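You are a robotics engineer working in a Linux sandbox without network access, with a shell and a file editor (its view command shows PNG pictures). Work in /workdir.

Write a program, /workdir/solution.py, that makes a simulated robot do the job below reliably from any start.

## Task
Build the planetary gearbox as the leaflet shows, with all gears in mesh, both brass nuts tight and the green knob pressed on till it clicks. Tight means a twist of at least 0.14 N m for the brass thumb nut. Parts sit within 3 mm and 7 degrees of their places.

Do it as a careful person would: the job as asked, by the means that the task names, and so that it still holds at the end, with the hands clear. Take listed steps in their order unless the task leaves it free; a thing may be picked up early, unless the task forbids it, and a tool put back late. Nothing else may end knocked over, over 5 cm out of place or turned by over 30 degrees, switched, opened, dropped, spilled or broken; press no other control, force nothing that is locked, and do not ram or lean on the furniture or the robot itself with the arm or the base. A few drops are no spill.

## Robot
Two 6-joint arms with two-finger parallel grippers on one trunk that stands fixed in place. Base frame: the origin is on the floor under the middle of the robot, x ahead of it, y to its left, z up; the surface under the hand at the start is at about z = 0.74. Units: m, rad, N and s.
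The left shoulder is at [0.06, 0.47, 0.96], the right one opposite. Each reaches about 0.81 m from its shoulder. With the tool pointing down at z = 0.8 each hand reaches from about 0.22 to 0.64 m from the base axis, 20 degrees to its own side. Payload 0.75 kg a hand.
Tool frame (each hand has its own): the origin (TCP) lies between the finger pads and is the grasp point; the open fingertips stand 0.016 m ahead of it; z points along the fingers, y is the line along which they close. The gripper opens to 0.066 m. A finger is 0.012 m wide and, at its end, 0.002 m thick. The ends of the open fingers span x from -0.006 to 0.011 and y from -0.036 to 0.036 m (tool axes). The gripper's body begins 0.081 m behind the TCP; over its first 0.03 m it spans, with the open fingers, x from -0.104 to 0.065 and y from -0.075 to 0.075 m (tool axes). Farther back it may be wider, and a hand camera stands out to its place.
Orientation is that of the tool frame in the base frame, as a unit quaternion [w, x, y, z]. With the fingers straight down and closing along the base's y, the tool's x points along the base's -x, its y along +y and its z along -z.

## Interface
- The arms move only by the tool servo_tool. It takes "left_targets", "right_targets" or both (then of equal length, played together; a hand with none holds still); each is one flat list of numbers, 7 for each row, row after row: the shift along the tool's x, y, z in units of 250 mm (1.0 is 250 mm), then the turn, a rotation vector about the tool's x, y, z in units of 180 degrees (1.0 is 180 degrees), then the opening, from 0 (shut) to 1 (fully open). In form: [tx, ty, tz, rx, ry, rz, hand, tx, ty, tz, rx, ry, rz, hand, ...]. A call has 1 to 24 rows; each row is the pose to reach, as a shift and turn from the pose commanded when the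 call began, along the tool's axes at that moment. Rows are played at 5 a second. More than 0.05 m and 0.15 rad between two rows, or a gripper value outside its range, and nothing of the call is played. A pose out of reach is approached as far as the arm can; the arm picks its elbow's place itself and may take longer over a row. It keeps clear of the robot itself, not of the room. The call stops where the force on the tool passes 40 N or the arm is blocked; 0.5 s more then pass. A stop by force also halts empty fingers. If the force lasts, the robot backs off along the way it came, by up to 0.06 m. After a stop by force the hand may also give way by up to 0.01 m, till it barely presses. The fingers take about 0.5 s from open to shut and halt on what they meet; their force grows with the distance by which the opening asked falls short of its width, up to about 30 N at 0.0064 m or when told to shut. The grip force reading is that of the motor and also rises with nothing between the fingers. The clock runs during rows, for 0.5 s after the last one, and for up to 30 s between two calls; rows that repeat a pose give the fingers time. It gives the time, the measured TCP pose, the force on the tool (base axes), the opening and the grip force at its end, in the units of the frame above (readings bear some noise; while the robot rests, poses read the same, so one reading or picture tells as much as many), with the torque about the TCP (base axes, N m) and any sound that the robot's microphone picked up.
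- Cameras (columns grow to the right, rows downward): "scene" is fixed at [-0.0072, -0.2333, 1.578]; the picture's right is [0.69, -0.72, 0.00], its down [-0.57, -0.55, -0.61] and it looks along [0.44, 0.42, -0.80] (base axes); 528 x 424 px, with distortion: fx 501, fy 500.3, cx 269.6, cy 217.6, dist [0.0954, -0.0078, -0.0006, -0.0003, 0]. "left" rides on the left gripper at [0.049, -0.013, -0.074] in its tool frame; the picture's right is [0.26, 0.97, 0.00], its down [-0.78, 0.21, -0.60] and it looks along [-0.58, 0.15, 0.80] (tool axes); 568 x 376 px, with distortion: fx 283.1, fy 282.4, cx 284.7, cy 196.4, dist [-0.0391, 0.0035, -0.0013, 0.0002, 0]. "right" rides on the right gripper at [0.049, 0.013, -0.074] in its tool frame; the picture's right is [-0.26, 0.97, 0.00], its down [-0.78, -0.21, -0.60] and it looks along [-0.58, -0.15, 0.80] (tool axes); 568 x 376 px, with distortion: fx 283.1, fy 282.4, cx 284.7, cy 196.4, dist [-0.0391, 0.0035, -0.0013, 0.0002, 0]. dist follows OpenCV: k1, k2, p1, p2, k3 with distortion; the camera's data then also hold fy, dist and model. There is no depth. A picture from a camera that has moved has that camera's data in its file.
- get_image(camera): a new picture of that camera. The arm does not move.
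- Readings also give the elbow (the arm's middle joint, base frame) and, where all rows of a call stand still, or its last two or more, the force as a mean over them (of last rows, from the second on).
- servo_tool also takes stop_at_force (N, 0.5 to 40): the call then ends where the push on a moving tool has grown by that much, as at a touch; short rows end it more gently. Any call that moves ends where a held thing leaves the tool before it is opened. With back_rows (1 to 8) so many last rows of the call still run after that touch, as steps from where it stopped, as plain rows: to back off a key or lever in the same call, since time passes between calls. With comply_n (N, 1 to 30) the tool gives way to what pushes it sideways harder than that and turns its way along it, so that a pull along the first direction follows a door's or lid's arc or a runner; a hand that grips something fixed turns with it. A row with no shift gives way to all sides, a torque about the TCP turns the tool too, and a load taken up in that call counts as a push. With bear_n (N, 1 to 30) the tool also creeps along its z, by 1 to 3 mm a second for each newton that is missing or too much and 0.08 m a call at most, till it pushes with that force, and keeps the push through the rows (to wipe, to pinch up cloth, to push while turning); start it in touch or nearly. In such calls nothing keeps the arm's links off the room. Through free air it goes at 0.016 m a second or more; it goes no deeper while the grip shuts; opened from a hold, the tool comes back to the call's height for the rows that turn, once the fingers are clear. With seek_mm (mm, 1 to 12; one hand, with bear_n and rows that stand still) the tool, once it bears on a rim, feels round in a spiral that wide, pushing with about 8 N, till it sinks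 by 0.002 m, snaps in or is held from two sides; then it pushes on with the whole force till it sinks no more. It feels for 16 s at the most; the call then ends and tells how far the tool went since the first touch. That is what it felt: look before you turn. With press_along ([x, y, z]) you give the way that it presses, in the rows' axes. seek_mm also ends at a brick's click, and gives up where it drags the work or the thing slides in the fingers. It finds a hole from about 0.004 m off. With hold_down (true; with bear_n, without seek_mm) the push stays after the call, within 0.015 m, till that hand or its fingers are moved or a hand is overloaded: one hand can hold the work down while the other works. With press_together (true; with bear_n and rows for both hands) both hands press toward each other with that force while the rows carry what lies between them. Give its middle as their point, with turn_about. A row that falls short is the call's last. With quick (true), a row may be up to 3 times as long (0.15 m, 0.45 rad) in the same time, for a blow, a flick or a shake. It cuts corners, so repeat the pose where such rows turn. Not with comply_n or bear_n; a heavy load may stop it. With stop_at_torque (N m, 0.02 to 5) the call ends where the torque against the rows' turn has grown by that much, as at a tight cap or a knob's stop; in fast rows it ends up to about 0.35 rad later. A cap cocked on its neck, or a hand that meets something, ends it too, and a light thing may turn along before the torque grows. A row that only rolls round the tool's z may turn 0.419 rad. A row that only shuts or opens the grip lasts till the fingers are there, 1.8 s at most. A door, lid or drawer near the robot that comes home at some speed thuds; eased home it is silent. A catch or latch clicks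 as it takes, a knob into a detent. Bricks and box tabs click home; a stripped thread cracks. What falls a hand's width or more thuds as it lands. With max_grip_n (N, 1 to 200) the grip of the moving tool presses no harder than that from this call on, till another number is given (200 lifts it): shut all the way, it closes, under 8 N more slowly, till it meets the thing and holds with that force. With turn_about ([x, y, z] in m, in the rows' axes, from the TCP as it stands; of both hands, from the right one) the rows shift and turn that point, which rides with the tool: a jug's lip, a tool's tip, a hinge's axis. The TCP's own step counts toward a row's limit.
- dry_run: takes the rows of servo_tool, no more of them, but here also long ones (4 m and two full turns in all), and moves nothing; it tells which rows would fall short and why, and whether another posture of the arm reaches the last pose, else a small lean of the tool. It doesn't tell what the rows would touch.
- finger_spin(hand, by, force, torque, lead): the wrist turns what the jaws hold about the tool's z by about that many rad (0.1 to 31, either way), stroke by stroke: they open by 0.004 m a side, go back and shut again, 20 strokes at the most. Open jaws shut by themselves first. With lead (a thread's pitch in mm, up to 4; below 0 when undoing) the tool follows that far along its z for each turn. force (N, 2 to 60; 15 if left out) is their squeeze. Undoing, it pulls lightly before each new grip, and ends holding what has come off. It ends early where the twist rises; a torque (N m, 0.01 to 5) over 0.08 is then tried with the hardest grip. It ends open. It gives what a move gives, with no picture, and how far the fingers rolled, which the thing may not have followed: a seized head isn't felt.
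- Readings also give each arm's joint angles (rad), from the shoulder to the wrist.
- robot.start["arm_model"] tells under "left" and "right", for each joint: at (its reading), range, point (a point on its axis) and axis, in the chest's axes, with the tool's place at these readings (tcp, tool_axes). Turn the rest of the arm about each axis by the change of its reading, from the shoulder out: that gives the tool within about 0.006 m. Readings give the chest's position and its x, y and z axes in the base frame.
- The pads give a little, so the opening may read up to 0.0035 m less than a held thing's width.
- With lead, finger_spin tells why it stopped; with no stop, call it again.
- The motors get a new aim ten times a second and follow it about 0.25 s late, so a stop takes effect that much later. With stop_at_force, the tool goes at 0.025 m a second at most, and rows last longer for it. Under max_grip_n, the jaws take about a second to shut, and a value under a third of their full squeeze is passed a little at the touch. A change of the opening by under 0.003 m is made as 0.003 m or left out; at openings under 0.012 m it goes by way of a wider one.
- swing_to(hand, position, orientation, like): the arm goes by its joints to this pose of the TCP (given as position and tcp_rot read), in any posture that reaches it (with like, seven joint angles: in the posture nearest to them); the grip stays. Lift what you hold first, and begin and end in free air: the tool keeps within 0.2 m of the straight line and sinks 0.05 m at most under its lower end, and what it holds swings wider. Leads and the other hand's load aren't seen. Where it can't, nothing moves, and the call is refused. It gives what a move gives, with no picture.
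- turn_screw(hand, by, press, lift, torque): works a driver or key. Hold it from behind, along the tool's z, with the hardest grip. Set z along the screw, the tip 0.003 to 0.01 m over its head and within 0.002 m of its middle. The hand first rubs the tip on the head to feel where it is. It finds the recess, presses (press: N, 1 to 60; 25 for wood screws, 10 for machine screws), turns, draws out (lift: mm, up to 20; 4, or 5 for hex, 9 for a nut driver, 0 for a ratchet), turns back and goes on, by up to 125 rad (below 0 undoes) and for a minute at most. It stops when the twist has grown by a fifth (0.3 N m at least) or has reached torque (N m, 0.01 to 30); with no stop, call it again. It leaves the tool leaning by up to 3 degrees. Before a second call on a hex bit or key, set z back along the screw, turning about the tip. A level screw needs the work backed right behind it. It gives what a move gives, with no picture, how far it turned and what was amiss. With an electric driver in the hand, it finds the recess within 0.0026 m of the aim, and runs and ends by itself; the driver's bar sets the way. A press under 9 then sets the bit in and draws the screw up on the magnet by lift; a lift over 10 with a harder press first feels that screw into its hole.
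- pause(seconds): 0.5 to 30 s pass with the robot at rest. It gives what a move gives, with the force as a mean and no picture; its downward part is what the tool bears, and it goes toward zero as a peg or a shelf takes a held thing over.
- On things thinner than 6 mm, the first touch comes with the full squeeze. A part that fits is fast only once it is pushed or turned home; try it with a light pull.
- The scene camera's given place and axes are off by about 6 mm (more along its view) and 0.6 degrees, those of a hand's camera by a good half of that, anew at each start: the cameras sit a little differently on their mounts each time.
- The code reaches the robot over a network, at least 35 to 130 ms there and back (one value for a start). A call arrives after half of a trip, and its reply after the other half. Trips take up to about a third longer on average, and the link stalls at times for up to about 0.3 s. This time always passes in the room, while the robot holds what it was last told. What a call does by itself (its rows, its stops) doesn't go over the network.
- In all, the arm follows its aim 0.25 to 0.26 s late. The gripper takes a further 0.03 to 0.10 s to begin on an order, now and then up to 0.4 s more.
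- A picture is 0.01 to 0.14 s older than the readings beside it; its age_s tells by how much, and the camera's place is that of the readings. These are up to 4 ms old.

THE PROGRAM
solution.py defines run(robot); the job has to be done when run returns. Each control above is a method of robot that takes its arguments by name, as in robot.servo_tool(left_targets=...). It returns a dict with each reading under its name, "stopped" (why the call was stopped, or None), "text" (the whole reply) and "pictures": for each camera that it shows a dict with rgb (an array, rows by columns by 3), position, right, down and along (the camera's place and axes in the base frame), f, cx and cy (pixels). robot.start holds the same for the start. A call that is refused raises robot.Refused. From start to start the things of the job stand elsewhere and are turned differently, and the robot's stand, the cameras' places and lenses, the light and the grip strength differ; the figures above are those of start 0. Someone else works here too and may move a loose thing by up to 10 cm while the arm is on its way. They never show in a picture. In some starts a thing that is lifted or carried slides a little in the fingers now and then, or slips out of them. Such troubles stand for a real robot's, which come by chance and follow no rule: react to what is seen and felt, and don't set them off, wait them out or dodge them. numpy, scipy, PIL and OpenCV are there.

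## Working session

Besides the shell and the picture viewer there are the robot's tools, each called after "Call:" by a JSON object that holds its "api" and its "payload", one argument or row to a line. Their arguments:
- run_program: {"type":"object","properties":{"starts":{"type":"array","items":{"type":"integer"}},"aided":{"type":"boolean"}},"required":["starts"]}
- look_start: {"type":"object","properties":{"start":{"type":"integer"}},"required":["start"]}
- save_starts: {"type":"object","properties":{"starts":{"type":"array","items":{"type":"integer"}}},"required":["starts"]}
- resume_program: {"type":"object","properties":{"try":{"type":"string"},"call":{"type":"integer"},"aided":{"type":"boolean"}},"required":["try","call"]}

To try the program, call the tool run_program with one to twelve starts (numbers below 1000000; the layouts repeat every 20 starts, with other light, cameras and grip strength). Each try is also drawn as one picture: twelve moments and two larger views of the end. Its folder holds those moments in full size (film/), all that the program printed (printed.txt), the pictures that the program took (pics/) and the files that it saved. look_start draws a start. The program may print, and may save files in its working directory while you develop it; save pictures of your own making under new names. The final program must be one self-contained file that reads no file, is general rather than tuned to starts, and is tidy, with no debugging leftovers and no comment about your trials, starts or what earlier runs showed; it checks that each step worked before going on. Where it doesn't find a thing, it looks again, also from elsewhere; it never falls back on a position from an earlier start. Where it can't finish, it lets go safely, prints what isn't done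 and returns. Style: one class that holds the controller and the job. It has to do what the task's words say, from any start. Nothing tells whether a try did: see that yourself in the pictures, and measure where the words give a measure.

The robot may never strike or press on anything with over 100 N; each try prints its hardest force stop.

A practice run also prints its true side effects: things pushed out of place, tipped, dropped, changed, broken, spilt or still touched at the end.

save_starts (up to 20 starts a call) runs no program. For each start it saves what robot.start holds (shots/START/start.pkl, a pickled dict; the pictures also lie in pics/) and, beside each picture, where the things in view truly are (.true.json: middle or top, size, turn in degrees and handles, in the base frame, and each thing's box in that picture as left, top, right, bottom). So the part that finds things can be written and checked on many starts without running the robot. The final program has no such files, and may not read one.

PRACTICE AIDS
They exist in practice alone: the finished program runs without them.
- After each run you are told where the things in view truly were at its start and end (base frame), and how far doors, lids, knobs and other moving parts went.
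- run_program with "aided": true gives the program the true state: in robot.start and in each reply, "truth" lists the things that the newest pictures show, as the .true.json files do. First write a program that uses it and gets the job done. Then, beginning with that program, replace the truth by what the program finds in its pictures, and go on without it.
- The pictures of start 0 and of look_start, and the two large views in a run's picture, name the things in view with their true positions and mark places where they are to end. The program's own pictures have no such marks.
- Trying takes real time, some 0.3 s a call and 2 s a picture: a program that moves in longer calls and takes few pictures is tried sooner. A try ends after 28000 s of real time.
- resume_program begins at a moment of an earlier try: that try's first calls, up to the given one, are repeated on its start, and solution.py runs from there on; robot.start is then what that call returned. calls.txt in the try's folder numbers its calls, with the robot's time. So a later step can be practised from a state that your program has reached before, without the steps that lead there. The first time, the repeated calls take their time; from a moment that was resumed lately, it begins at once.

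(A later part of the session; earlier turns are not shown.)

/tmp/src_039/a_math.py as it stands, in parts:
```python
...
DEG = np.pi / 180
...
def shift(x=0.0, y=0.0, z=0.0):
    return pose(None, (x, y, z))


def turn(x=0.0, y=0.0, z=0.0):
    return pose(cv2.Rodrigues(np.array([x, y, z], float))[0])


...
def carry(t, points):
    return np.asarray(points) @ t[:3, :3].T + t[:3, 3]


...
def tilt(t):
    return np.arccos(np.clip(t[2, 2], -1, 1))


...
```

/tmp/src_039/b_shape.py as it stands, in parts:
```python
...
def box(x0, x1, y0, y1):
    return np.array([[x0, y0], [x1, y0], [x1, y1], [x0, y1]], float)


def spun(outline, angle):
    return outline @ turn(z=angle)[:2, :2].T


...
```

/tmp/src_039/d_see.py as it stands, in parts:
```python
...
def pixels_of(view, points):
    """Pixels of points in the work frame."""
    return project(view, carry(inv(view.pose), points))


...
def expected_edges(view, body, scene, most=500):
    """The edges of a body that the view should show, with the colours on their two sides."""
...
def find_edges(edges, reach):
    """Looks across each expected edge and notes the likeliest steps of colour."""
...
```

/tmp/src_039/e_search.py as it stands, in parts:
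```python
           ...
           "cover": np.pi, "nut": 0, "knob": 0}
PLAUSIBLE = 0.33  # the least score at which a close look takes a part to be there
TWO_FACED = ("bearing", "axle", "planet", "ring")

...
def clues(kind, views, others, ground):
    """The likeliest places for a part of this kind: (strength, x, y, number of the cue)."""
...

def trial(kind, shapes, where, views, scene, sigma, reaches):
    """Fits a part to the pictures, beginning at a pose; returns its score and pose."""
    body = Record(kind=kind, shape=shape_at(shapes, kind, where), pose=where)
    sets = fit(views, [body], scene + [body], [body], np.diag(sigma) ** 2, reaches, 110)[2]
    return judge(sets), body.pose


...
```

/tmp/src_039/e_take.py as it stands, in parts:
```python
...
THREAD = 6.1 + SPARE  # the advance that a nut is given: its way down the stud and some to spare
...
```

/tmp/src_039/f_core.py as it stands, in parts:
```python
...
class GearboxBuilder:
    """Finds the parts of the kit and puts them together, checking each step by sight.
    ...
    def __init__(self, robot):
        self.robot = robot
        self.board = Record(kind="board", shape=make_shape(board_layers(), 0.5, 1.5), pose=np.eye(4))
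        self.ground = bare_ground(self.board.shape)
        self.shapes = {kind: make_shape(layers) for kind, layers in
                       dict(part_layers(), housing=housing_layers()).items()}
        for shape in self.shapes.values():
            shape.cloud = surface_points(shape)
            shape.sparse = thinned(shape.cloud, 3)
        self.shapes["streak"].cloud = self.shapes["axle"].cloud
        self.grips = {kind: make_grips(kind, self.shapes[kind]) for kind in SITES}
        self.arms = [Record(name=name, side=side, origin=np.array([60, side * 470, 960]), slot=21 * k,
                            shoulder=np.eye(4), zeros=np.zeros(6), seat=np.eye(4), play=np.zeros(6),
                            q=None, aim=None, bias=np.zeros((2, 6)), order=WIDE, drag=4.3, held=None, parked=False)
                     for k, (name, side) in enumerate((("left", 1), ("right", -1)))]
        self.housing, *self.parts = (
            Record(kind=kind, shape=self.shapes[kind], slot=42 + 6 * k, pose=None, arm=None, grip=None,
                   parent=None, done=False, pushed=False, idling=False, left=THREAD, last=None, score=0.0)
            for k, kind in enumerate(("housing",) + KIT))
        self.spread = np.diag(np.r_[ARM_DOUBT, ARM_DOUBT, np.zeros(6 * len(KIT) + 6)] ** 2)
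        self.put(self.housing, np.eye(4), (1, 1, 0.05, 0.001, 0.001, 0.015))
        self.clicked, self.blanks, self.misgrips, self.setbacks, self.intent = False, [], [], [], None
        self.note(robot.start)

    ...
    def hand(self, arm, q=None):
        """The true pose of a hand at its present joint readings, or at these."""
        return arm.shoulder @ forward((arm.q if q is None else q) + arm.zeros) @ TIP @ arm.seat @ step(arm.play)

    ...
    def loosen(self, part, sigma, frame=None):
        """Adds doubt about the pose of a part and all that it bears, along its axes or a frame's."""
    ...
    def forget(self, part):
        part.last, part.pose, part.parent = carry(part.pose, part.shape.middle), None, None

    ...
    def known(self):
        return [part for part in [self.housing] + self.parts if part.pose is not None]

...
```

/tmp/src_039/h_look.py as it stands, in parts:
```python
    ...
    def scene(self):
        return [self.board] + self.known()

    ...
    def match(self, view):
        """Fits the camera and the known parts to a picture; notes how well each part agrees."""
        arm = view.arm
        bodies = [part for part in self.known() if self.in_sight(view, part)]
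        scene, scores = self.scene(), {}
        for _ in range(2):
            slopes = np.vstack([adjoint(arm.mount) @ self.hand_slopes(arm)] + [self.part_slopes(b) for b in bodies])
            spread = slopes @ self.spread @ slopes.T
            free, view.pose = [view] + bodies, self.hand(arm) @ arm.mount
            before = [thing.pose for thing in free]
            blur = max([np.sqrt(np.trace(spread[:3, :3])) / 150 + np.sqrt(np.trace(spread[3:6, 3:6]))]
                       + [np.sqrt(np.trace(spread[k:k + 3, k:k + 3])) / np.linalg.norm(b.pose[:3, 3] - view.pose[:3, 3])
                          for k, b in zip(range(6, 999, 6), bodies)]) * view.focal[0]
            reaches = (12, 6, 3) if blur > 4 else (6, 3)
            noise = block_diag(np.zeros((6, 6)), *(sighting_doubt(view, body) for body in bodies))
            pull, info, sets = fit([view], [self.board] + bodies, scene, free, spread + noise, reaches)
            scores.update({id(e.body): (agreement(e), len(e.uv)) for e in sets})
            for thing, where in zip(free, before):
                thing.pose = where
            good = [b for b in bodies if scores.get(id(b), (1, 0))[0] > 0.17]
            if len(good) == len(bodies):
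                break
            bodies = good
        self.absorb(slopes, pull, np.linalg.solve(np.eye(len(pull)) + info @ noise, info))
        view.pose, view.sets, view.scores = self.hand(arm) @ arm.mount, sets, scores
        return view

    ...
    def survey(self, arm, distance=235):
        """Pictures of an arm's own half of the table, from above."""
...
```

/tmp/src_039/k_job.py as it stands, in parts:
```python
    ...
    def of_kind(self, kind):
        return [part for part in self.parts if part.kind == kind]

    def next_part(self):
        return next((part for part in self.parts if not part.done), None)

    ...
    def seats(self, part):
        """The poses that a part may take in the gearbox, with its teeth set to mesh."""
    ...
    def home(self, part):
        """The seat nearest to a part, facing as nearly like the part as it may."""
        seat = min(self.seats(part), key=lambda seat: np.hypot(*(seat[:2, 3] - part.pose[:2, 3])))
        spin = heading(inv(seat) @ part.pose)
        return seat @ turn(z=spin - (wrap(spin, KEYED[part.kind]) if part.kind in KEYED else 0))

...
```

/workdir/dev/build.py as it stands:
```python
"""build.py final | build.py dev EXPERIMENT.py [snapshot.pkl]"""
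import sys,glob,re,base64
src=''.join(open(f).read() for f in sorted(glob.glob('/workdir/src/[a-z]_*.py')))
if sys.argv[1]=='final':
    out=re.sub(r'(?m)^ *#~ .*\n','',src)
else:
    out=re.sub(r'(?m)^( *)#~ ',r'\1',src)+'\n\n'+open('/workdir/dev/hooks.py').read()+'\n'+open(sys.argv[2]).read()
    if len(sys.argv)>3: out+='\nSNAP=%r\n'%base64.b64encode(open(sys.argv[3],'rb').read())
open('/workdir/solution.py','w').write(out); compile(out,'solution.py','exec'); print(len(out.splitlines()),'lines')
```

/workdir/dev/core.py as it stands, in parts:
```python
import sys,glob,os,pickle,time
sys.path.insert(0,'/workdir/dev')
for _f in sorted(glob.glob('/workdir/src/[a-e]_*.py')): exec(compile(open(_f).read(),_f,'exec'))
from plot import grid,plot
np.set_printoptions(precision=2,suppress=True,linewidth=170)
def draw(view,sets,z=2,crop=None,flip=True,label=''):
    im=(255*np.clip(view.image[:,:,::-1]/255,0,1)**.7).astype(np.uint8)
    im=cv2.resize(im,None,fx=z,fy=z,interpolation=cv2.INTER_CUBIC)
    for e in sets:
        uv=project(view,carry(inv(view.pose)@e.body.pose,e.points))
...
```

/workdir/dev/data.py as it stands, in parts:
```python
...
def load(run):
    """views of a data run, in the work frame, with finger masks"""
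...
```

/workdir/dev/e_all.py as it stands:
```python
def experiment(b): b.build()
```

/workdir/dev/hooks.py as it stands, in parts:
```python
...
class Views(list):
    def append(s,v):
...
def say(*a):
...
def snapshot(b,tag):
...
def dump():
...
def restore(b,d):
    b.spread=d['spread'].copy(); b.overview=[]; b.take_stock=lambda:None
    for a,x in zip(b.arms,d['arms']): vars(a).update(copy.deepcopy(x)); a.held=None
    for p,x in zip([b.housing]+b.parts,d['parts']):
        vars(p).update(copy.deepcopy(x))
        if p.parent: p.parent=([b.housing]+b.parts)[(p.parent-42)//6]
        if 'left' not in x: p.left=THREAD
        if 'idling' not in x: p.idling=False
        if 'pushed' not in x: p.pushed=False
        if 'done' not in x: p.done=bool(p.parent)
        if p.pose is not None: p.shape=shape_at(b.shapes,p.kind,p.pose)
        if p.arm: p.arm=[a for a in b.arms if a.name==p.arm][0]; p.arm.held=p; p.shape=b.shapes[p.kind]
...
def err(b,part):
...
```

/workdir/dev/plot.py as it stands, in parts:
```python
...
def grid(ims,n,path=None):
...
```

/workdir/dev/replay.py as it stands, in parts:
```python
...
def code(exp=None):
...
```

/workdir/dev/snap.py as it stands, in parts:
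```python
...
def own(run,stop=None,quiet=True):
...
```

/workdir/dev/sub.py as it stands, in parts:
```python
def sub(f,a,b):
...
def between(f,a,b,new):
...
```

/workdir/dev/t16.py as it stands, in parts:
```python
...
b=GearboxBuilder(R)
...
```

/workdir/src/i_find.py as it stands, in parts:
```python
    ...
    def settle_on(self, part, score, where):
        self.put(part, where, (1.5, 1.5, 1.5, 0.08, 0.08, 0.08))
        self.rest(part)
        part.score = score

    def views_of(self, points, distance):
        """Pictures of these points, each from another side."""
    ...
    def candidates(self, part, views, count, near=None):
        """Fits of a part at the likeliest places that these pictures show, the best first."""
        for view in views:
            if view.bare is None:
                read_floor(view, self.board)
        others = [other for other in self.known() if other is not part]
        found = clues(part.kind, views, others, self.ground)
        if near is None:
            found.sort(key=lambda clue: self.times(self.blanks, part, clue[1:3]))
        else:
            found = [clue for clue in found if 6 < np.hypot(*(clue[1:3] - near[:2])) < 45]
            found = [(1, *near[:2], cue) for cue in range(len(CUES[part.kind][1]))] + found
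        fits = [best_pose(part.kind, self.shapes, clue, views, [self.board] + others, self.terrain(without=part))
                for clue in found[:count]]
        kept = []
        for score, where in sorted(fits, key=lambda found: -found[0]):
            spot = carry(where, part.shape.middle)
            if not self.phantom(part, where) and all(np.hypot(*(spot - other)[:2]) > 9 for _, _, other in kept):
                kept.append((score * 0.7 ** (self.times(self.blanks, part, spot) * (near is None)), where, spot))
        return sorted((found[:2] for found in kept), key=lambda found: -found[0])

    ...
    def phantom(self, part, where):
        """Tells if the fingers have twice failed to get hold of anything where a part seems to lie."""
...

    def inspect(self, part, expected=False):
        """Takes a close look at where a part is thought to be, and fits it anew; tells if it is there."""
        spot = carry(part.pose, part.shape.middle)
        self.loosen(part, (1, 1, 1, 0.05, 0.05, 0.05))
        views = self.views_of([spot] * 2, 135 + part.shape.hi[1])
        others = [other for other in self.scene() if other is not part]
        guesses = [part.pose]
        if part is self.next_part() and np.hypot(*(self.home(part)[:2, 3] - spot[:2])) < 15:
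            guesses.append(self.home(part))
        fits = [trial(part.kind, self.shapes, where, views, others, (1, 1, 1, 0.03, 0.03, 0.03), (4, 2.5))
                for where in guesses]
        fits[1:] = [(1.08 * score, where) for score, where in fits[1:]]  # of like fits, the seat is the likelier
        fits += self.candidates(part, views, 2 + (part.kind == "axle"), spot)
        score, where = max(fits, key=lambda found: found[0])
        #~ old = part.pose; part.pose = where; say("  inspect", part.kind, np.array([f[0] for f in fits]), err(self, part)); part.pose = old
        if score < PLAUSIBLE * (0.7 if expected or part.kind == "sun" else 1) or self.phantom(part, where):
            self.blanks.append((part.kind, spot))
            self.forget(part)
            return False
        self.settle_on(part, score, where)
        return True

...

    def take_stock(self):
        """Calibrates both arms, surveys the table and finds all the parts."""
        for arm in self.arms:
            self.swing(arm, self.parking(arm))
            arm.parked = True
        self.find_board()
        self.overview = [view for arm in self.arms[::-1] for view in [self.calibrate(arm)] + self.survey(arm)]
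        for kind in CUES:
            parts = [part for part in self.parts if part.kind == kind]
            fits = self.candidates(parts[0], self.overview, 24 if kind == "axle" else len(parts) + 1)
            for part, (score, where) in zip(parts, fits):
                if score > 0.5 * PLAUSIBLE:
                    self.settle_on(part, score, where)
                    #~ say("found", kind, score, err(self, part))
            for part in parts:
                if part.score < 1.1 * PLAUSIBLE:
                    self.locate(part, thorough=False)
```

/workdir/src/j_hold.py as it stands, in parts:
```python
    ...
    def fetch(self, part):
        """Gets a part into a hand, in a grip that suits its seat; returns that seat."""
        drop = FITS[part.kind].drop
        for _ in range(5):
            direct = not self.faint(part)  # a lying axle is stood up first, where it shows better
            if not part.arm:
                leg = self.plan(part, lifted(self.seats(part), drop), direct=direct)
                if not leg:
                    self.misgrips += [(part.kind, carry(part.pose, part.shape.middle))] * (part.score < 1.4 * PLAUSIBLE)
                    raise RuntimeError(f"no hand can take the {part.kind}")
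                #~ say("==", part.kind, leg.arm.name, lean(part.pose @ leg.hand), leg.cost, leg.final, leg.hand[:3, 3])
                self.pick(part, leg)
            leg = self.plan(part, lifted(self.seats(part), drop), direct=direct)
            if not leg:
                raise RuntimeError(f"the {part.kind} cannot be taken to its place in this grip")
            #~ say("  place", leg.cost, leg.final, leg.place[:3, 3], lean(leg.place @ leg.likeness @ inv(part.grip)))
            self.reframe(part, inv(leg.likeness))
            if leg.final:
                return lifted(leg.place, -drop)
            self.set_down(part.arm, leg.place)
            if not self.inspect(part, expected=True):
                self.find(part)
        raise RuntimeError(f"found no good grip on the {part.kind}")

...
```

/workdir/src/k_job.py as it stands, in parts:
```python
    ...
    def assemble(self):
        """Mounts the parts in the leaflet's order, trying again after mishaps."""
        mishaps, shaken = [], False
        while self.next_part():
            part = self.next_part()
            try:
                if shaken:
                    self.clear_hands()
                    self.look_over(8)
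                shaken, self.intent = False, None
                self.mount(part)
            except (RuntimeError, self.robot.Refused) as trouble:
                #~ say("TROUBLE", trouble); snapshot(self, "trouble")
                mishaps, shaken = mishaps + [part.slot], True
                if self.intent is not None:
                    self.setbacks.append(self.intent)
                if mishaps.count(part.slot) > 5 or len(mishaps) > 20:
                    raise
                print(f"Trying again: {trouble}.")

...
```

```bash
cd /workdir; cat > dev/t38.py <<'EOF'
from snap import *
from core import draw
ns=own('040_start130',150); b=ns['B']; V=ns['VIEWS']; globals().update({k:v for k,v in ns.items() if k not in('run','print','draw')})
print(len(V))
ring=b.of_kind('ring')[0]; bear=b.of_kind('bearing')[0]
print([ (k,round(v.scores[id(ring)][0],2),v.scores[id(ring)][1]) for k,v in enumerate(V) if id(ring) in getattr(v,'scores',{})])
pickle.dump(dict(views=[{k:x for k,x in vars(v).items() if k not in('arm','sets','scores')} for v in V[24:]],snap=(snapshot(b,'x'),ns['SNAPS'][-1][2])[1]),open('/tmp/v130.pkl','wb'))
EOF
python dev/t38.py
```

```text
end of tape
64
[(23, 0.02, 298), (24, 0.04, 455), (25, 0.02, 305), (26, 0.01, 278), (27, 0.02, 214), (28, 0.02, 323), (30, 0.11, 373), (31, 0.08, 419), (32, 0.1, 179), (33, 0.07, 324), (34, 0.04, 245), (35, 0.02, 555), (36, 0.04, 467), (37, 0.1, 143), (38, 0.07, 443), (39, 0.03, 287), (40, 0.04, 502), (41, 0.04, 309), (42, 0.03, 366), (43, 0.08, 502), (47, 0.04, 445), (48, 0.04, 385), (49, 0.04, 506), (50, 0.04, 463), (52, 0.17, 90), (59, 0.04, 428), (60, 0.04, 517), (61, 0.0, 258), (62, 0.08, 403), (63, 0.08, 484)]
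```

```bash
cd /workdir; cat > dev/t39.py <<'EOF'
from replay import *
from core import draw
import time
ns=code(); globals().update({k:v for k,v in ns.items() if k not in('run','print','draw')})
class R: start=pickle.load(open('runs/010_start100/tape.pkl','rb'))['start']
b=GearboxBuilder(R); d=pickle.load(open('/tmp/v130.pkl','rb')); restore(b,d['snap'])
V=[Record(**dict(v,bare=None)) for v in d['views']]
ring=b.of_kind('ring')[0]; bear=b.of_kind('bearing')[0]; bear.pose=None; ring.pose=None
around=V[6:10]
f=b.candidates(ring,around,4); print([(round(s,2),w[:3,3].round()) for s,w in f]); b.settle_on(ring,*f[0])
print([ (round(c[0],2),round(c[1]),round(c[2])) for c in clues('bearing',around,b.known(),b.ground)[:6]])
f=b.candidates(bear,around,4); print([(round(s,2),carry(w,bear.shape.middle).round(),round(tilt(w)/DEG)) for s,w in f])
I=[]
for close in (V[10:12],V[-4:-2]):
    f=b.candidates(bear,close,3,np.array([16,238,13.])); print([(round(s,2),carry(w,bear.shape.middle).round(),round(tilt(w)/DEG)) for s,w in f])
    w=shift(16,238,13)@turn(z=175*DEG+np.pi/2*0)@turn(x=np.pi/2)@shift(z=-4)
    s,w=trial('bearing',b.shapes,w,close,b.scene(),(2,2,2,.1,.1,.1),(8,4,2.5)); print('from truth',s,carry(w,bear.shape.middle))
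    body=Record(kind='bearing',shape=bear.shape,pose=w)
    for v in close:
        u,x=pixels_of(v,np.array([16,238,13.])); c=(u-40,x-40,u+40,x+40)
        I+=[draw(v,[],4,c),draw(v,[find_edges(expected_edges(v,body,b.scene()+[body]),3)],4,c)]
grid(I,4,'/workdir/v/a.png')
EOF
python dev/t39.py
```

```text
[(np.float64(0.54), array([ 36., 178.,   0.])), (np.float64(0.12), array([ 72., 270.,   2.])), (np.float64(0.11), array([118., 134.,  13.])), (np.float64(0.06), array([82., 98., 19.]))]
[(np.float32(0.6), 13, 244), (np.float32(0.43), -58, 247), (np.float32(0.37), -95, 182), (np.float32(0.35), -113, 256), (np.float32(0.3), 8, 172), (np.float32(0.28), -95, 144)]
[(np.float64(0.61), array([ 17., 238.,  13.]), 88), (np.float64(0.32), array([-59., 242.,  24.]), 85), (np.float64(0.28), array([-90., 179.,  24.]), 58), (np.float64(0.08), array([-117.,  260.,   18.]), 66)]
[(np.float64(0.55), array([ 17., 237.,  13.]), 87), (np.float64(0.11), array([ 20., 207.,  18.]), 111)]
from truth 0.5371689376125052 [ 16.63 237.63  12.92]
[(np.float64(0.49), array([ 16., 237.,  13.]), 93), (np.float64(0.14), array([ 24., 209.,  25.]), 84)]
from truth 0.525238766817589 [ 15.62 237.26  11.47]Traceback (most recent call last):
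  File "/workdir/dev/t39.py", line 21, in <module>
    I+=[draw(v,[],4,c),draw(v,[find_edges(expected_edges(v,body,b.scene()+[body]),3)],4,c)]
                               ~~~~~~~~~~^^^^^^^^^^^^^^^^^^^^^^^^^^^^^^^^^^^^^^^^^^^
  File "/tmp/replayed.py", line 420, in find_edges
    line = sample(edges.view.image, edges.uv[:, None] + edges.normal[:, None] * steps[:, None])
  File "/tmp/replayed.py", line 316, in sample
    return cv2.remap(image, pixels[..., 0], pixels[..., 1], cv2.INTER_LINEAR,
           ~~~~~~~~~^^^^^^^^^^^^^^^^^^^^^^^^^^^^^^^^^^^^^^^^^^^^^^^^^^^^^^^^^
                     borderMode=cv2.BORDER_REPLICATE)
                     ^^^^^^^^^^^^^^^^^^^^^^^^^^^^^^^^
cv2.error: OpenCV(4.12.0) /io/opencv/modules/imgproc/src/imgwarp.cpp:1703: error: (-215:Assertion failed) !_map1.empty() in function 'remap'
```

```bash
cd /workdir; cat > dev/t40.py <<'EOF'
# in-hand slides: distance and tilt of the held thing from the hand, over each hold
import sys,glob,pickle,numpy as np
from scipy.spatial.transform import Rotation as R
np.set_printoptions(precision=1,suppress=True,linewidth=200)
n_h=0
for pat in sys.argv[1:]:
  for d in sorted(glob.glob(f'/workdir/runs/{pat}_*')):
    try: T=pickle.load(open(d+'/tape.pkl','rb'))
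    except Exception: continue
    hold={'left':None,'right':None}
    for i,(n,k,r) in enumerate(T['log']):
        if isinstance(r,str) or n!='servo_tool': continue
        a='left' if 'left_targets' in k else 'right'; rows=np.reshape(k[a+'_targets'],(-1,7))
        if rows[-1,6]>0 or r[a+'_width']<.003: hold[a]=None; continue
        q=r[a+'_tcp_rot']; M=R.from_quat([*q[1:],q[0]]).as_matrix(); p=1000*np.array(r[a+'_position'])
        tr=[(t,M.T@(1000*np.array(t['centre'])-p)) for t in r.get('truth') or []]
        if hold[a] is None:
            c=[x for x in tr if np.linalg.norm(x[1]-[0,0,16])<60 and 'housing' not in x[0]['name']]
            if not c: continue
            t,l=min(c,key=lambda x:np.linalg.norm(x[1]-[0,0,16])); hold[a]=[t['name'],l,p,t['tilt'],M,r[a+'_width']]; n_h+=1; continue
        c=[x for x in tr if x[0]['name']==hold[a][0]]
        if not c: continue
        t,l=min(c,key=lambda x:np.linalg.norm(x[1]-hold[a][1]))
        turn=np.degrees(np.arccos(np.clip((M.T@[0,0,1])@(hold[a][4].T@[0,0,1]),-1,1)))
        if (np.linalg.norm(l-hold[a][1])>3.2 or abs(t['tilt']-hold[a][3])>turn+5) and np.linalg.norm(l-hold[a][1])<30:
            print(d[-12:],i+1,t['name'],'slide',l-hold[a][1],'tilt',hold[a][3],t['tilt'],'hand moved',p-hold[a][2],'w',hold[a][5],r[a+'_width'],'z',t['centre'][2])
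        hold[a][1:]=[l,p,t['tilt'],M,r[a+'_width']]
print(n_h,'holds')
EOF
python dev/t40.py 035 036 039 | cut -c1-200 | head -70
```

```text
035_start101 162 teal planet carrier slide [ 2.6 -3.4 -1.8] tilt 0 44 hand moved [ 57.3 -96.2  27.7] w 0.0158 0.0158 z 0.795
035_start101 202 steel planet axle slide [ 3.1 -1.1 -1.2] tilt 1 45 hand moved [  0.4 -19.4   5.3] w 0.0083 0.0083 z 0.792
035_start101 204 steel planet axle slide [ 1.3  3.  -1.2] tilt 48 1 hand moved [  4.4 -51.9   9. ] w 0.0083 0.0083 z 0.809
035_start102 83 black ball bearing slide [ 3.8 -4.  -0.7] tilt 1 10 hand moved [ 32.4 -64.8  37.5] w 0.0244 0.0244 z 0.823
035_start102 84 black ball bearing slide [ 3.2  1.8 -0.4] tilt 10 1 hand moved [ 13.4 -36.  -42.5] w 0.0244 0.0244 z 0.782
035_start102 125 teal planet carrier slide [ 2.1  3.5 -3.8] tilt 14 1 hand moved [ 145.1 -175.    24.7] w 0.0153 0.0153 z 0.809
035_start102 171 steel planet axle slide [ 2.4  5.3 -2.8] tilt 0 0 hand moved [   5.5 -116.9   13. ] w 0.0087 0.0085 z 0.805
035_start102 208 steel planet axle slide [-5.5 -0.3  1.3] tilt 1 1 hand moved [   1.4 -149.8   18.4] w 0.0085 0.0085 z 0.806
035_start102 250 steel planet axle slide [-4.5 -5.7 -0.5] tilt 90 180 hand moved [  78.9 -251.5   61.8] w 0.0087 0.0087 z 0.84
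035_start102 277 steel planet axle slide [-6.3 -3.1  0.4] tilt 179 159 hand moved [36.1 35.9 20.6] w 0.0085 0.0085 z 0.805
035_start102 278 steel planet axle slide [-1.9  4.6  1.6] tilt 159 179 hand moved [30.2 25.1 -0.1] w 0.0085 0.0085 z 0.804
035_start102 321 orange planet gear slide [ 8.2 -7.8 -0.3] tilt 0 1 hand moved [  3.7 163.5  21.7] w 0.0336 0.0336 z 0.813
035_start102 365 orange planet gear slide [ 3.  -5.9 -1.3] tilt 0 1 hand moved [ 40.5 198.7  28. ] w 0.0336 0.0336 z 0.815
035_start102 411 orange planet gear slide [-8.2 -0.4  2. ] tilt 42 12 hand moved [126.4  21.4  52.2] w 0.0336 0.0336 z 0.832
035_start102 459 grey ring gear slide [ 3.   2.8 -6. ] tilt 1 1 hand moved [  10.2 -198.8   55.4] w 0.0101 0.0101 z 0.845
035_start102 534 yellow sun gear slide [11.9 -2.5  1.7] tilt 116 60 hand moved [ -7.4 232.7  21.7] w 0.0106 0.0106 z 0.791
035_start102 535 yellow sun gear slide [ 1.8  6.  -0.2] tilt 60 31 hand moved [-41.9  92.5   6.6] w 0.0106 0.0106 z 0.794
035_start102 563 yellow sun gear slide [ 6.4  1.7 -1.2] tilt 30 1 hand moved [98.  79.  35.8] w 0.0105 0.0105 z 0.842
035_start102 626 white gearbox cover slide [-7.6  6.4  1.5] tilt 0 0 hand moved [-78.4 219.2  48.2] w 0.0246 0.0246 z 0.836
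035_start102 678 brass thumb nut slide [ 3.1 -6.5 -2.3] tilt 0 0 hand moved [139.4 152.2  49.6] w 0.0192 0.0192 z 0.824
035_start102 738 brass thumb nut slide [-8.2  2.3 -2.6] tilt 0 0 hand moved [ 0.2  2.9 -5.1] w 0.0195 0.0195 z 0.811
035_start102 748 brass thumb nut slide [-8.   2.7 -2.4] tilt 0 0 hand moved [-1.4  2.7 -5. ] w 0.0195 0.0195 z 0.811
035_start102 764 brass thumb nut slide [-7.6  1.8 -1.2] tilt 0 0 hand moved [-2.2  1.6 -4.7] w 0.0192 0.019 z 0.81
035_start102 775 brass thumb nut slide [-7.7  2.5 -2.4] tilt 0 0 hand moved [-1.9  2.3 -4.9] w 0.019 0.019 z 0.81
035_start102 786 brass thumb nut slide [-7.8  2.4 -1.9] tilt 0 0 hand moved [-1.5  2.8 -4.4] w 0.0192 0.0192 z 0.81
035_start102 805 brass thumb nut slide [-7.5  2.7 -1.6] tilt 0 0 hand moved [-0.1  2.9 -5. ] w 0.0192 0.0192 z 0.809
035_start102 816 brass thumb nut slide [-7.3  2.  -2.6] tilt 0 0 hand moved [-2.7  1.3 -5. ] w 0.0192 0.0192 z 0.809
035_start102 823 brass thumb nut slide [-6.7  1.8 -1.7] tilt 0 0 hand moved [-2.3  1.4 -5. ] w 0.019 0.0192 z 0.808
035_start102 854 brass thumb nut slide [-7.1  1.9 -2.5] tilt 0 0 hand moved [-1.8  2.6 -4.8] w 0.0192 0.0192 z 0.808
035_start102 861 brass thumb nut slide [-7.3  1.6 -2.9] tilt 0 0 hand moved [-2.4  1.6 -5.3] w 0.0193 0.0193 z 0.808
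035_start102 868 brass thumb nut slide [-7.   1.6 -2. ] tilt 0 0 hand moved [-3.   1.1 -5.4] w 0.0195 0.0195 z 0.807
035_start102 884 brass thumb nut slide [-6.9  1.6 -2.7] tilt 0 0 hand moved [-2.6  2.  -4.9] w 0.0195 0.0195 z 0.807
035_start102 894 brass thumb nut slide [-7.   1.9 -2.8] tilt 0 0 hand moved [-1.3  2.1 -5. ] w 0.0195 0.0195 z 0.807
035_start102 901 brass thumb nut slide [-7.1  1.7 -1.5] tilt 0 0 hand moved [-0.9  2.8 -4.8] w 0.0195 0.0195 z 0.806
035_start102 908 brass thumb nut slide [-7.5  1.8 -2.7] tilt 0 0 hand moved [-1.3  3.  -5. ] w 0.0195 0.0195 z 0.806
035_start102 918 brass thumb nut slide [-7.8  2.5 -1.2] tilt 0 0 hand moved [-0.4  3.3 -4.7] w 0.0195 0.0195 z 0.805
035_start102 925 brass thumb nut slide [-6.1  2.3 -3.2] tilt 0 0 hand moved [-0.3  2.3 -5. ] w 0.0195 0.019 z 0.805
035_start102 940 brass thumb nut slide [-9.   2.7 -2.5] tilt 0 0 hand moved [-1.   3.9 -5.3] w 0.0195 0.0192 z 0.805
035_start102 947 brass thumb nut slide [-9.   2.6 -2.5] tilt 0 0 hand moved [-1.6  3.7 -5.3] w 0.0192 0.0193 z 0.805
035_start102 954 brass thumb nut slide [-9.4  2.4 -2.2] tilt 0 0 hand moved [ 0.1  5.  -5.1] w 0.019 0.0193 z 0.805
035_start102 981 brass thumb nut slide [ 4.9 -3.1 -2.1] tilt 0 1 hand moved [-37.  173.5  37.5] w 0.019 0.019 z 0.827
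035_start102 1028 brass thumb nut slide [-1.2 -6.  -0.2] tilt 0 0 hand moved [ 5.5 -5.3 -0.4] w 0.0193 0.0193 z 0.811
035_start102 1029 brass thumb nut slide [-3.   4.6 -0.4] tilt 0 0 hand moved [-7.2 -0.3 -0.5] w 0.0193 0.0193 z 0.811
035_start102 1046 brass thumb nut slide [-0.9 -5.8  0.9] tilt 0 0 hand moved [ 5.9 -5.5 -0.3] w 0.0192 0.0193 z 0.81
035_start102 1047 brass thumb nut slide [-3.2  4.5 -0.7] tilt 0 0 hand moved [-7.7 -0.2 -0.8] w 0.0193 0.0193 z 0.81
035_start102 1059 brass thumb nut slide [-0.1 -7.1 -0.5] tilt 0 0 hand moved [ 5.5 -5.1 -0.6] w 0.0192 0.0192 z 0.81
035_start102 1060 brass thumb nut slide [-3.6  5.   0.4] tilt 0 0 hand moved [-7.1 -0.6 -0.7] w 0.0192 0.0192 z 0.809
035_start102 1068 brass thumb nut slide [-0.9 -6.  -0.3] tilt 0 0 hand moved [ 4.7 -4.5 -0.4] w 0.0192 0.0192 z 0.809
035_start102 1069 brass thumb nut slide [-3.   4.7  0.9] tilt 0 0 hand moved [-6.5 -0.3 -0.2] w 0.0192 0.0192 z 0.808
035_start102 1077 brass thumb nut slide [-0.9 -5.5 -0.5] tilt 0 0 hand moved [ 5.8 -4.9 -0.7] w 0.0192 0.0192 z 0.808
035_start102 1078 brass thumb nut slide [-3.5  4.2 -0.2] tilt 0 0 hand moved [-6.7 -0.4 -0.3] w 0.0192 0.0192 z 0.808
035_start102 1086 brass thumb nut slide [-0.8 -5.9  0.9] tilt 0 0 hand moved [ 5.2 -4.8 -0.3] w 0.0192 0.0192 z 0.807
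035_start102 1087 brass thumb nut slide [-3.1  4.4 -0. ] tilt 0 0 hand moved [-6.9 -0.5 -0.1] w 0.0192 0.0192 z 0.807
035_start102 1095 brass thumb nut slide [-1.  -6.2 -0.3] tilt 0 0 hand moved [ 4.4 -3.7 -0.5] w 0.0193 0.0192 z 0.807
035_start102 1096 brass thumb nut slide [-3.2  4.8  0.8] tilt 0 0 hand moved [-5.6 -0.6 -0.2] w 0.0192 0.0192 z 0.806
035_start102 1104 brass thumb nut slide [-0.9 -6.1 -0.2] tilt 0 0 hand moved [ 4.  -3.5 -0.4] w 0.0192 0.0192 z 0.806
035_start102 1105 brass thumb nut slide [-3.3  4.9  0.4] tilt 0 0 hand moved [-5.2 -0.2 -0.6] w 0.0192 0.0192 z 0.805
035_start102 1186 green drive knob slide [10.3 -5.3  1.7] tilt 0 1 hand moved [ 81.1 270.   49.7] w 0.0304 0.0304 z 0.836
035_start103 71 black ball bearing slide [-7.1 20.3 -7.5] tilt 52 11 hand moved [116.8 -96.5  17.2] w 0.0246 0.0246 z 0.8
035_start103 72 black ball bearing slide [ 4.3  3.1 -2.1] tilt 11 2 hand moved [ 15.8 -13.  -20. ] w 0.0246 0.0246 z 0.782
035_start103 130 teal planet carrier slide [ 0.8 -0.9  4.5] tilt 10 6 hand moved [ 100.8 -271.     7.1] w 0.0159 0.0159 z 0.789
035_start103 204 steel planet axle slide [-5.6 -0.5 -4.9] tilt 0 6 hand moved [ 20.3 -81.5  14.5] w 0.0086 0.0086 z 0.805
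035_start103 205 steel planet axle slide [ 0.5  4.3 -1.8] tilt 6 2 hand moved [  2.9 -18.8  -4.6] w 0.0086 0.0086 z 0.802
035_start103 243 steel planet axle slide [ 0.8 -4.7 -1.2] tilt 1 14 hand moved [  64.5 -122.8   24.2] w 0.0086 0.0086 z 0.801
035_start103 244 steel planet axle slide [-0.7  8.9 -3.6] tilt 14 1 hand moved [ -20.5 -242.9   -1.1] w 0.0086 0.0086 z 0.804
035_start103 287 orange planet gear slide [ 9.1 -0.4 -2.2] tilt 0 31 hand moved [ 9.1 46.3 25.4] w 0.0335 0.0335 z 0.811
035_start103 288 orange planet gear slide [ 4.6 -4.  -6.9] tilt 31 1 hand moved [27.8 80.3 26. ] w 0.0335 0.0335 z 0.849
035_start103 350 orange planet gear slide [-5.2 14.2 -7.4] tilt 24 12 hand moved [92.3 54.4 36.8] w 0.0338 0.0338 z 0.823
035_start103 351 orange planet gear slide [ 3.5  3.8 -0.8] tilt 12 2 hand moved [13.9 10.8 -9.9] w 0.0338 0.0338 z 0.814
035_start103 398 orange planet gear slide [-7.9 -5.7  1.9] tilt 0 37 hand moved [98.9 87.3 53.1] w 0.0335 0.0335 z 0.819Traceback (most recent call last):
  File "/workdir/dev/t40.py", line 26, in <module>
    print(d[-12:],i+1,t['name'],'slide',l-hold[a][1],'tilt',hold[a][3],t['tilt'],'hand moved',p-hold[a][2],'w',hold[a][5],r[a+'_width'],'z',t['centre'][2])
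    ~~~~~^^^^^^^^^^^^^^^^^^^^^^^^^^^^^^^^^^^^^^^^^^^^^^^^^^^^^^^^^^^^^^^^^^^^^^^^^^^^^^^^^^^^^^^^^^^^^^^^^^^^^^^^^^^^^^^^^^^^^^^^^^^^^^^^^^^^^^^^^^^^^^^^^^
BrokenPipeError: [Errno 32] Broken pipe
```

```bash
cd /workdir; for s in 119 129; do grep -n -B12 "TROUBLE the fingers did not close on the cover" runs/040_start$s/said.txt | cut -c1-170; grep -A14 "== cover" runs/040_start$s/said.txt | tail -14 | cut -c1-170; echo; done; grep -h -A12 "== cover" runs/03[569]_*/said.txt runs/040_*/said.txt | grep shut | awk '{print $3,$4}' | sort | uniq -c
```

```text
549-[682] SNAP sun
550-[688]   inspect cover [0.69 0.72 0.12] err [ 0.1 -0.3  0.7] true [  87. -251.    6.] tilt 0/0
551-[688] == cover right -15.00 3.44 False [ 0.64 -0.64  7.62]
552-[691]   sees cover 0.61 407 err [0.1 0.2 0.5] true [  87. -251.    6.] tilt 0/0
553-[693]   sees cover 0.62 412 err [0.1 0.1 0.5] true [  87. -251.    6.] tilt 0/0
554-[694]    reach [0.06 0.21] 7.30 0.06
555-[695]    reach [0.14 1.  ] 3.35 -0.48
556-[696]    reach [-1.36 -0.31] 3.22 -0.91
557-[697]    reach [0.05 0.77] -0.90 -1.31
558-[698]   sees cover 0.62 317 err [0.1 0.1 0.5] true [  87. -251.    6.] tilt 0/0
559-[698]   at [ 0.94 -0.82  1.11 -0.28  0.01  0.2 ]
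560-[699]   shut 27.80 26.20 [ 1.49 -0.64  1.02 -0.21  0.15  0.18]
561:[700] TROUBLE the fingers did not close on the cover as planned
--
590-[748]    reach [-0.25 -0.06] -1.34 0.50
591-[749]    reach [-0.42 -1.25] 6.50 0.42
592-[750]    reach [-0.58 -0.83] 2.64 0.10
593-[751]    reach [ 1.19 -1.24] -0.56 -0.82
594-[752]    reach [0.42 0.12] -1.46 -1.14
595-[753]    reach [-0.58  0.41] 7.22 -0.24
596-[754]    reach [-0.39  0.21] 6.21 0.10
597-[755]    reach [-0.2  -0.02] 1.17 0.06
598-[756]    reach [ 0.01 -0.71] -2.43 -0.67
599-[757]   sees cover 0.65 350 err [0.3 0.2 0.5] true [ -37. -205.    6.] tilt 0/0
600-[757]   at [-0.78 -0.42  2.27  0.26 -0.68 -0.3 ]
601-[758]   shut 28.50 26.20 [-0.18 -0.58  2.07  0.19 -0.53 -0.3 ]
602:[759] TROUBLE the fingers did not close on the cover as planned
[770]   sees cover 0.64 406 err [ 0.4 -0.3  0.5] true [ -37. -204.    6.] tilt 0/0
[772]   sees cover 0.61 413 err [ 0.4 -0.2  0.5] true [ -37. -204.    6.] tilt 0/0
[773]    reach [ 0.52 -0.37] 6.64 0.40
[774]    reach [ 0.58 -0.05] 3.78 -0.45
[775]    reach [ 0.3  -0.28] -0.55 -0.48
[776]   sees cover 0.58 329 err [ 0.2 -0.3  0.5] true [ -37. -204.    6.] tilt 0/0
[776]   at [ 0.52  0.08  0.3  -0.01  0.02  0.07]
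[777]   shut 24.40 26.20 [-1.08 -0.09 -0.44  0.02 -0.35  0.1 ]
[779]   sees cover 0.52 296 err [-0.5 -0.1  0.4] true [ -35. -205.   33.] tilt 0/0
[779]   grip 24.40 [-1.05  0.05 -0.2   0.2  -0.29 -0.08]
[779]   place 0.52 True [ 0.57 -0.57 40.99] -15.20
[779] SNAP held cover
[782]   sees cover 0.51 306 err [0.1 0.2 0.6] true [-1.  1. 78.] tilt 1/1
[784]   sees cover 0.50 301 err [-0.1  0.   0.7] true [ 2.  0. 73.] tilt 0/0

510-[631]   inspect cover [0.66 0.68 0.11] err [0.1 0.1 0.6] true [  90. -244.    6.] tilt 0/0
511-[631] == cover right -15.00 0.88 True [-0.64 -0.64  7.62]
512-[634]   sees cover 0.58 422 err [ 0.4 -0.1  0.5] true [  90. -244.    6.] tilt 0/0
513-[636]   sees cover 0.56 438 err [ 0.3 -0.1  0.5] true [  90. -244.    6.] tilt 0/0
514-[637]    reach [-0.06  0.44] 6.94 0.82
515-[638]    reach [1.85 0.65] 1.75 -1.22
516-[639]    reach [-0.48 -0.16] 1.75 -1.24
517-[640]    reach [-0.27  0.28] 1.34 -0.41
518-[641]    reach [ 0.35 -0.04] -0.62 -1.03
519-[642]   sees cover 0.54 343 err [ 0.4 -0.1  0.5] true [  90. -244.    6.] tilt 0/0
520-[642]   at [ 0.54  0.17  0.6  -0.08  0.1   0.12]
521-[643]   shut 27.70 26.20 [ 0.43  0.36  0.57 -0.18  0.08  0.14]
522:[644] TROUBLE the fingers did not close on the cover as planned
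[655]   sees cover 0.56 425 err [-0.3 -0.4  0.5] true [  91. -243.    6.] tilt 0/0
[657]   sees cover 0.56 447 err [-0.2 -0.5  0.5] true [  91. -243.    6.] tilt 0/0
[658]    reach [-0.55 -0.36] 7.18 0.12
[659]    reach [ 1.4  -0.61] 2.14 -0.96
[660]    reach [ 0.79 -0.33] 1.62 0.15
[661]    reach [-0.12  0.35] 0.90 -1.02
[662]    reach [-1.02  0.2 ] 0.83 -0.80
[663]    reach [ 0.47 -0.28] -0.05 -1.15
[664]   sees cover 0.56 334 err [-0.2 -0.5  0.5] true [  91. -243.    6.] tilt 0/0
[664]   at [ 0.44  0.4   0.09  0.15  0.19 -0.05]
[665]   shut 24.60 26.20 [-2.46  0.62 -1.05  0.23 -0.26  0.04]
[667]   sees cover 0.31 323 err [-0.3 -0.6  0.1] true [  91. -243.   28.] tilt 1/0
[667]   regain 0.31 0.42 0.40 0.39 [ 0.1  -0.83 -0.01  1.15  0.11 -0.69]
[667]   grip 24.60 [-0.95 -0.05 -0.97 -0.33  0.09 -0.5 ]

      2 24.40 26.20
     10 24.60 26.20
      8 24.70 26.20
     10 24.80 26.20
      1 25.00 26.20
      1 27.70 26.20
      1 27.80 26.20
      1 5.60 7.00
      1 5.70 7.00
      1 5.90 7.00
      2 6.10 7.00
```

```bash
cd /workdir; PYTHONPATH=dev:$PYTHONPATH python - <<'EOF'
from sub import *
sub('src/e_search.py','''PLAUSIBLE = 0.33  # the least score at which a close look takes a part to be there
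''','''PLAUSIBLE = 0.33  # a middling score for a part that is there
''')
sub('src/e_search.py','''def trial(kind,''','''def least_score(kind, where):
    """The score from which a close look takes a part to be there; plain grey shapes are the easiest to imagine."""
    return {"bearing": 0.4, "axle": 0.23 if abs(where[2, 2]) < 0.4 else 0.35}.get(kind, 0.24)


def trial(kind,''')
between('src/i_find.py','''    def inspect(self, part''','''    def take_stock(self):''','''    def inspect(self, part):
        """Takes a close look at where a part is thought to be, and fits it anew; tells if it is there."""
        spot = carry(part.pose, part.shape.middle)
        self.loosen(part, (1, 1, 1, 0.05, 0.05, 0.05))
        views = self.views_of([spot] * 2, 135 + part.shape.hi[1])
        others = [other for other in self.scene() if other is not part]
        guesses = [part.pose]
        if part is self.next_part() and np.hypot(*(self.home(part)[:2, 3] - spot[:2])) < 15:
            guesses.append(self.home(part))
        fits = [trial(part.kind, self.shapes, where, views, others, (1, 1, 1, 0.03, 0.03, 0.03), (4, 2.5))
                for where in guesses]
        fits[1:] = [(1.08 * score, where) for score, where in fits[1:]]  # of like fits, the seat is the likelier
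        fits += self.candidates(part, views, 2 + (part.kind == "axle"), spot)
        #~ old = part.pose; part.pose = max(fits, key=lambda found: found[0])[1]; say("  inspect", part.kind, np.array([f[0] for f in fits]), err(self, part)); part.pose = old
        fits = [(score, where) for score, where in fits
                if score > least_score(part.kind, where) * 0.88 ** part.searches and not self.phantom(part, where)]
        if not fits:
            self.blanks.append((part.kind, spot))
            self.forget(part)
            return False
        self.settle_on(part, *max(fits, key=lambda found: found[0]))
        return True

    def wider_views(self, part, effort):
        """Ever wider sets of pictures in which to look for a part."""
        if effort and part.last is not None:
            around = [np.r_[np.minimum(part.last[:2] + offset, (90, 999)), 0] for offset in spun(box(-45, 45, -45, 45), 0.8)]
            yield self.views_of(around, 250)
        yield self.overview
        for distance in (235, 190) * (effort > 1):
            self.overview = [view for arm in self.arms for view in self.survey(arm, distance)]
            yield self.overview

    def guesses(self, part, effort):
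        """The poses in which a lost part may lie, with their scores, as the search goes on."""
        for views in self.wider_views(part, effort):
            fits = self.candidates(part, views, 20 if part.kind == "axle" else 4)
            yield from fits[:1] + [found for found in fits[1:3] if found[0] > 0.5 * PLAUSIBLE]
        if effort > 1:
            yield from ((0, seat) for seat in self.seats(part)[:1 if part.kind == "carrier" else None])

    def locate(self, part, effort):
        """Makes sure of where a part lies, and searches for it if it is not there; tells if it was found.

        With effort 0 it searches the pictures at hand, with 1 the part's surroundings, with 2 everywhere.
        """
        if part.pose is not None and self.inspect(part):
            return True
        last = part.last
        for score, where in self.guesses(part, effort):
            self.settle_on(part, score, where)
            if self.inspect(part):
                return True
            part.last = last
        return False

    def catch_up(self, sought):
        """Finds anew the other loose parts that pictures have ceased to show, as when someone has moved them."""
        for part in self.parts:
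            if part is not sought and part.pose is not None and not part.parent and part.missed > 1:
                #~ say("MISSED", part.kind, err(self, part))
                self.locate(part, 1)

    def find(self, part):
        self.catch_up(part)
        if not self.locate(part, 2):
            part.searches += 1
            raise RuntimeError(f"the {part.kind} is nowhere to be seen")
        self.catch_up(part)

''')
sub('src/i_find.py','self.locate(part, thorough=False)','self.locate(part, 0)')
sub('src/i_find.py','''        part.score = score
''','''        part.score, part.missed = score, 0
''')
sub('src/i_find.py','''        """Fits of a part at the likeliest places that these pictures show, the best first."""
        for view in views:''','''        """Fits of a part at the likeliest places that these pictures show, the best first."""
        if not views:
            return []
        for view in views:''')
sub('src/j_hold.py','''            if not self.inspect(part, expected=True):
                self.find(part)
''','''            self.find(part)
''')
sub('src/f_core.py','left=THREAD, last=None, score=0.0)','left=THREAD, last=None, score=0.0,\n                   missed=0, searches=0)')
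sub('src/h_look.py','''        view.pose, view.sets, view.scores = self.hand(arm) @ arm.mount, sets, scores
''','''        view.pose, view.scores = self.hand(arm) @ arm.mount, scores
        #~ view.sets = sets
        for part in self.parts:
            score, count = scores.get(id(part), (0, 0))
            if count > 15:
                part.missed = part.missed + 1 if score < 0.17 else 0
''')
sub('src/k_job.py','''            except (RuntimeError, self.robot.Refused) as trouble:
                #~ say("TROUBLE", trouble); snapshot(self, "trouble")''','''            except Exception as trouble:
                #~ say("TROUBLE", trouble, "" if type(trouble) is RuntimeError else traceback.format_exc()); snapshot(self, "trouble")''')
sub('src/k_job.py','''        except (RuntimeError, self.robot.Refused) as trouble:
            print(f"Giving up: {trouble}.")''','''        except Exception as trouble:
            #~ say("FATAL", traceback.format_exc())
            print(f"Giving up: {trouble}.")''')
sub('src/k_job.py','''            except (RuntimeError, self.robot.Refused) as trouble:
                print(f"While''','''            except Exception as trouble:
                print(f"While''')
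sub('dev/hooks.py',"        if 'left' not in x: p.left=THREAD\n","        if 'left' not in x: p.left=THREAD\n        if 'missed' not in x: p.missed=p.searches=0\n")
EOF
grep -n "view.sets\|\.sets" src/*.py; grep -n "PLAUSIBLE" src/*.py
```

```text
src/h_look.py:45:        #~ view.sets = sets
src/h_look.py:78:        #~ say("board", middle[:3, 3], heading(found), found[2, 3], [round(agreement(e), 2) for e in sets]); view.sets = sets; VIEWS.append(view)
src/e_search.py:12:PLAUSIBLE = 0.33  # a middling score for a part that is there
src/i_find.py:102:            yield from fits[:1] + [found for found in fits[1:3] if found[0] > 0.5 * PLAUSIBLE]
src/i_find.py:146:                if score > 0.5 * PLAUSIBLE:
src/i_find.py:150:                if part.score < 1.1 * PLAUSIBLE:
src/j_hold.py:141:                    self.misgrips += [(part.kind, carry(part.pose, part.shape.middle))] * (part.score < 1.4 * PLAUSIBLE)
```

```bash
cd /workdir; python dev/build.py dev dev/e_all.py; rm -rf /tmp/src_041; cp -r src /tmp/src_041
```

```text
2412 lines
```

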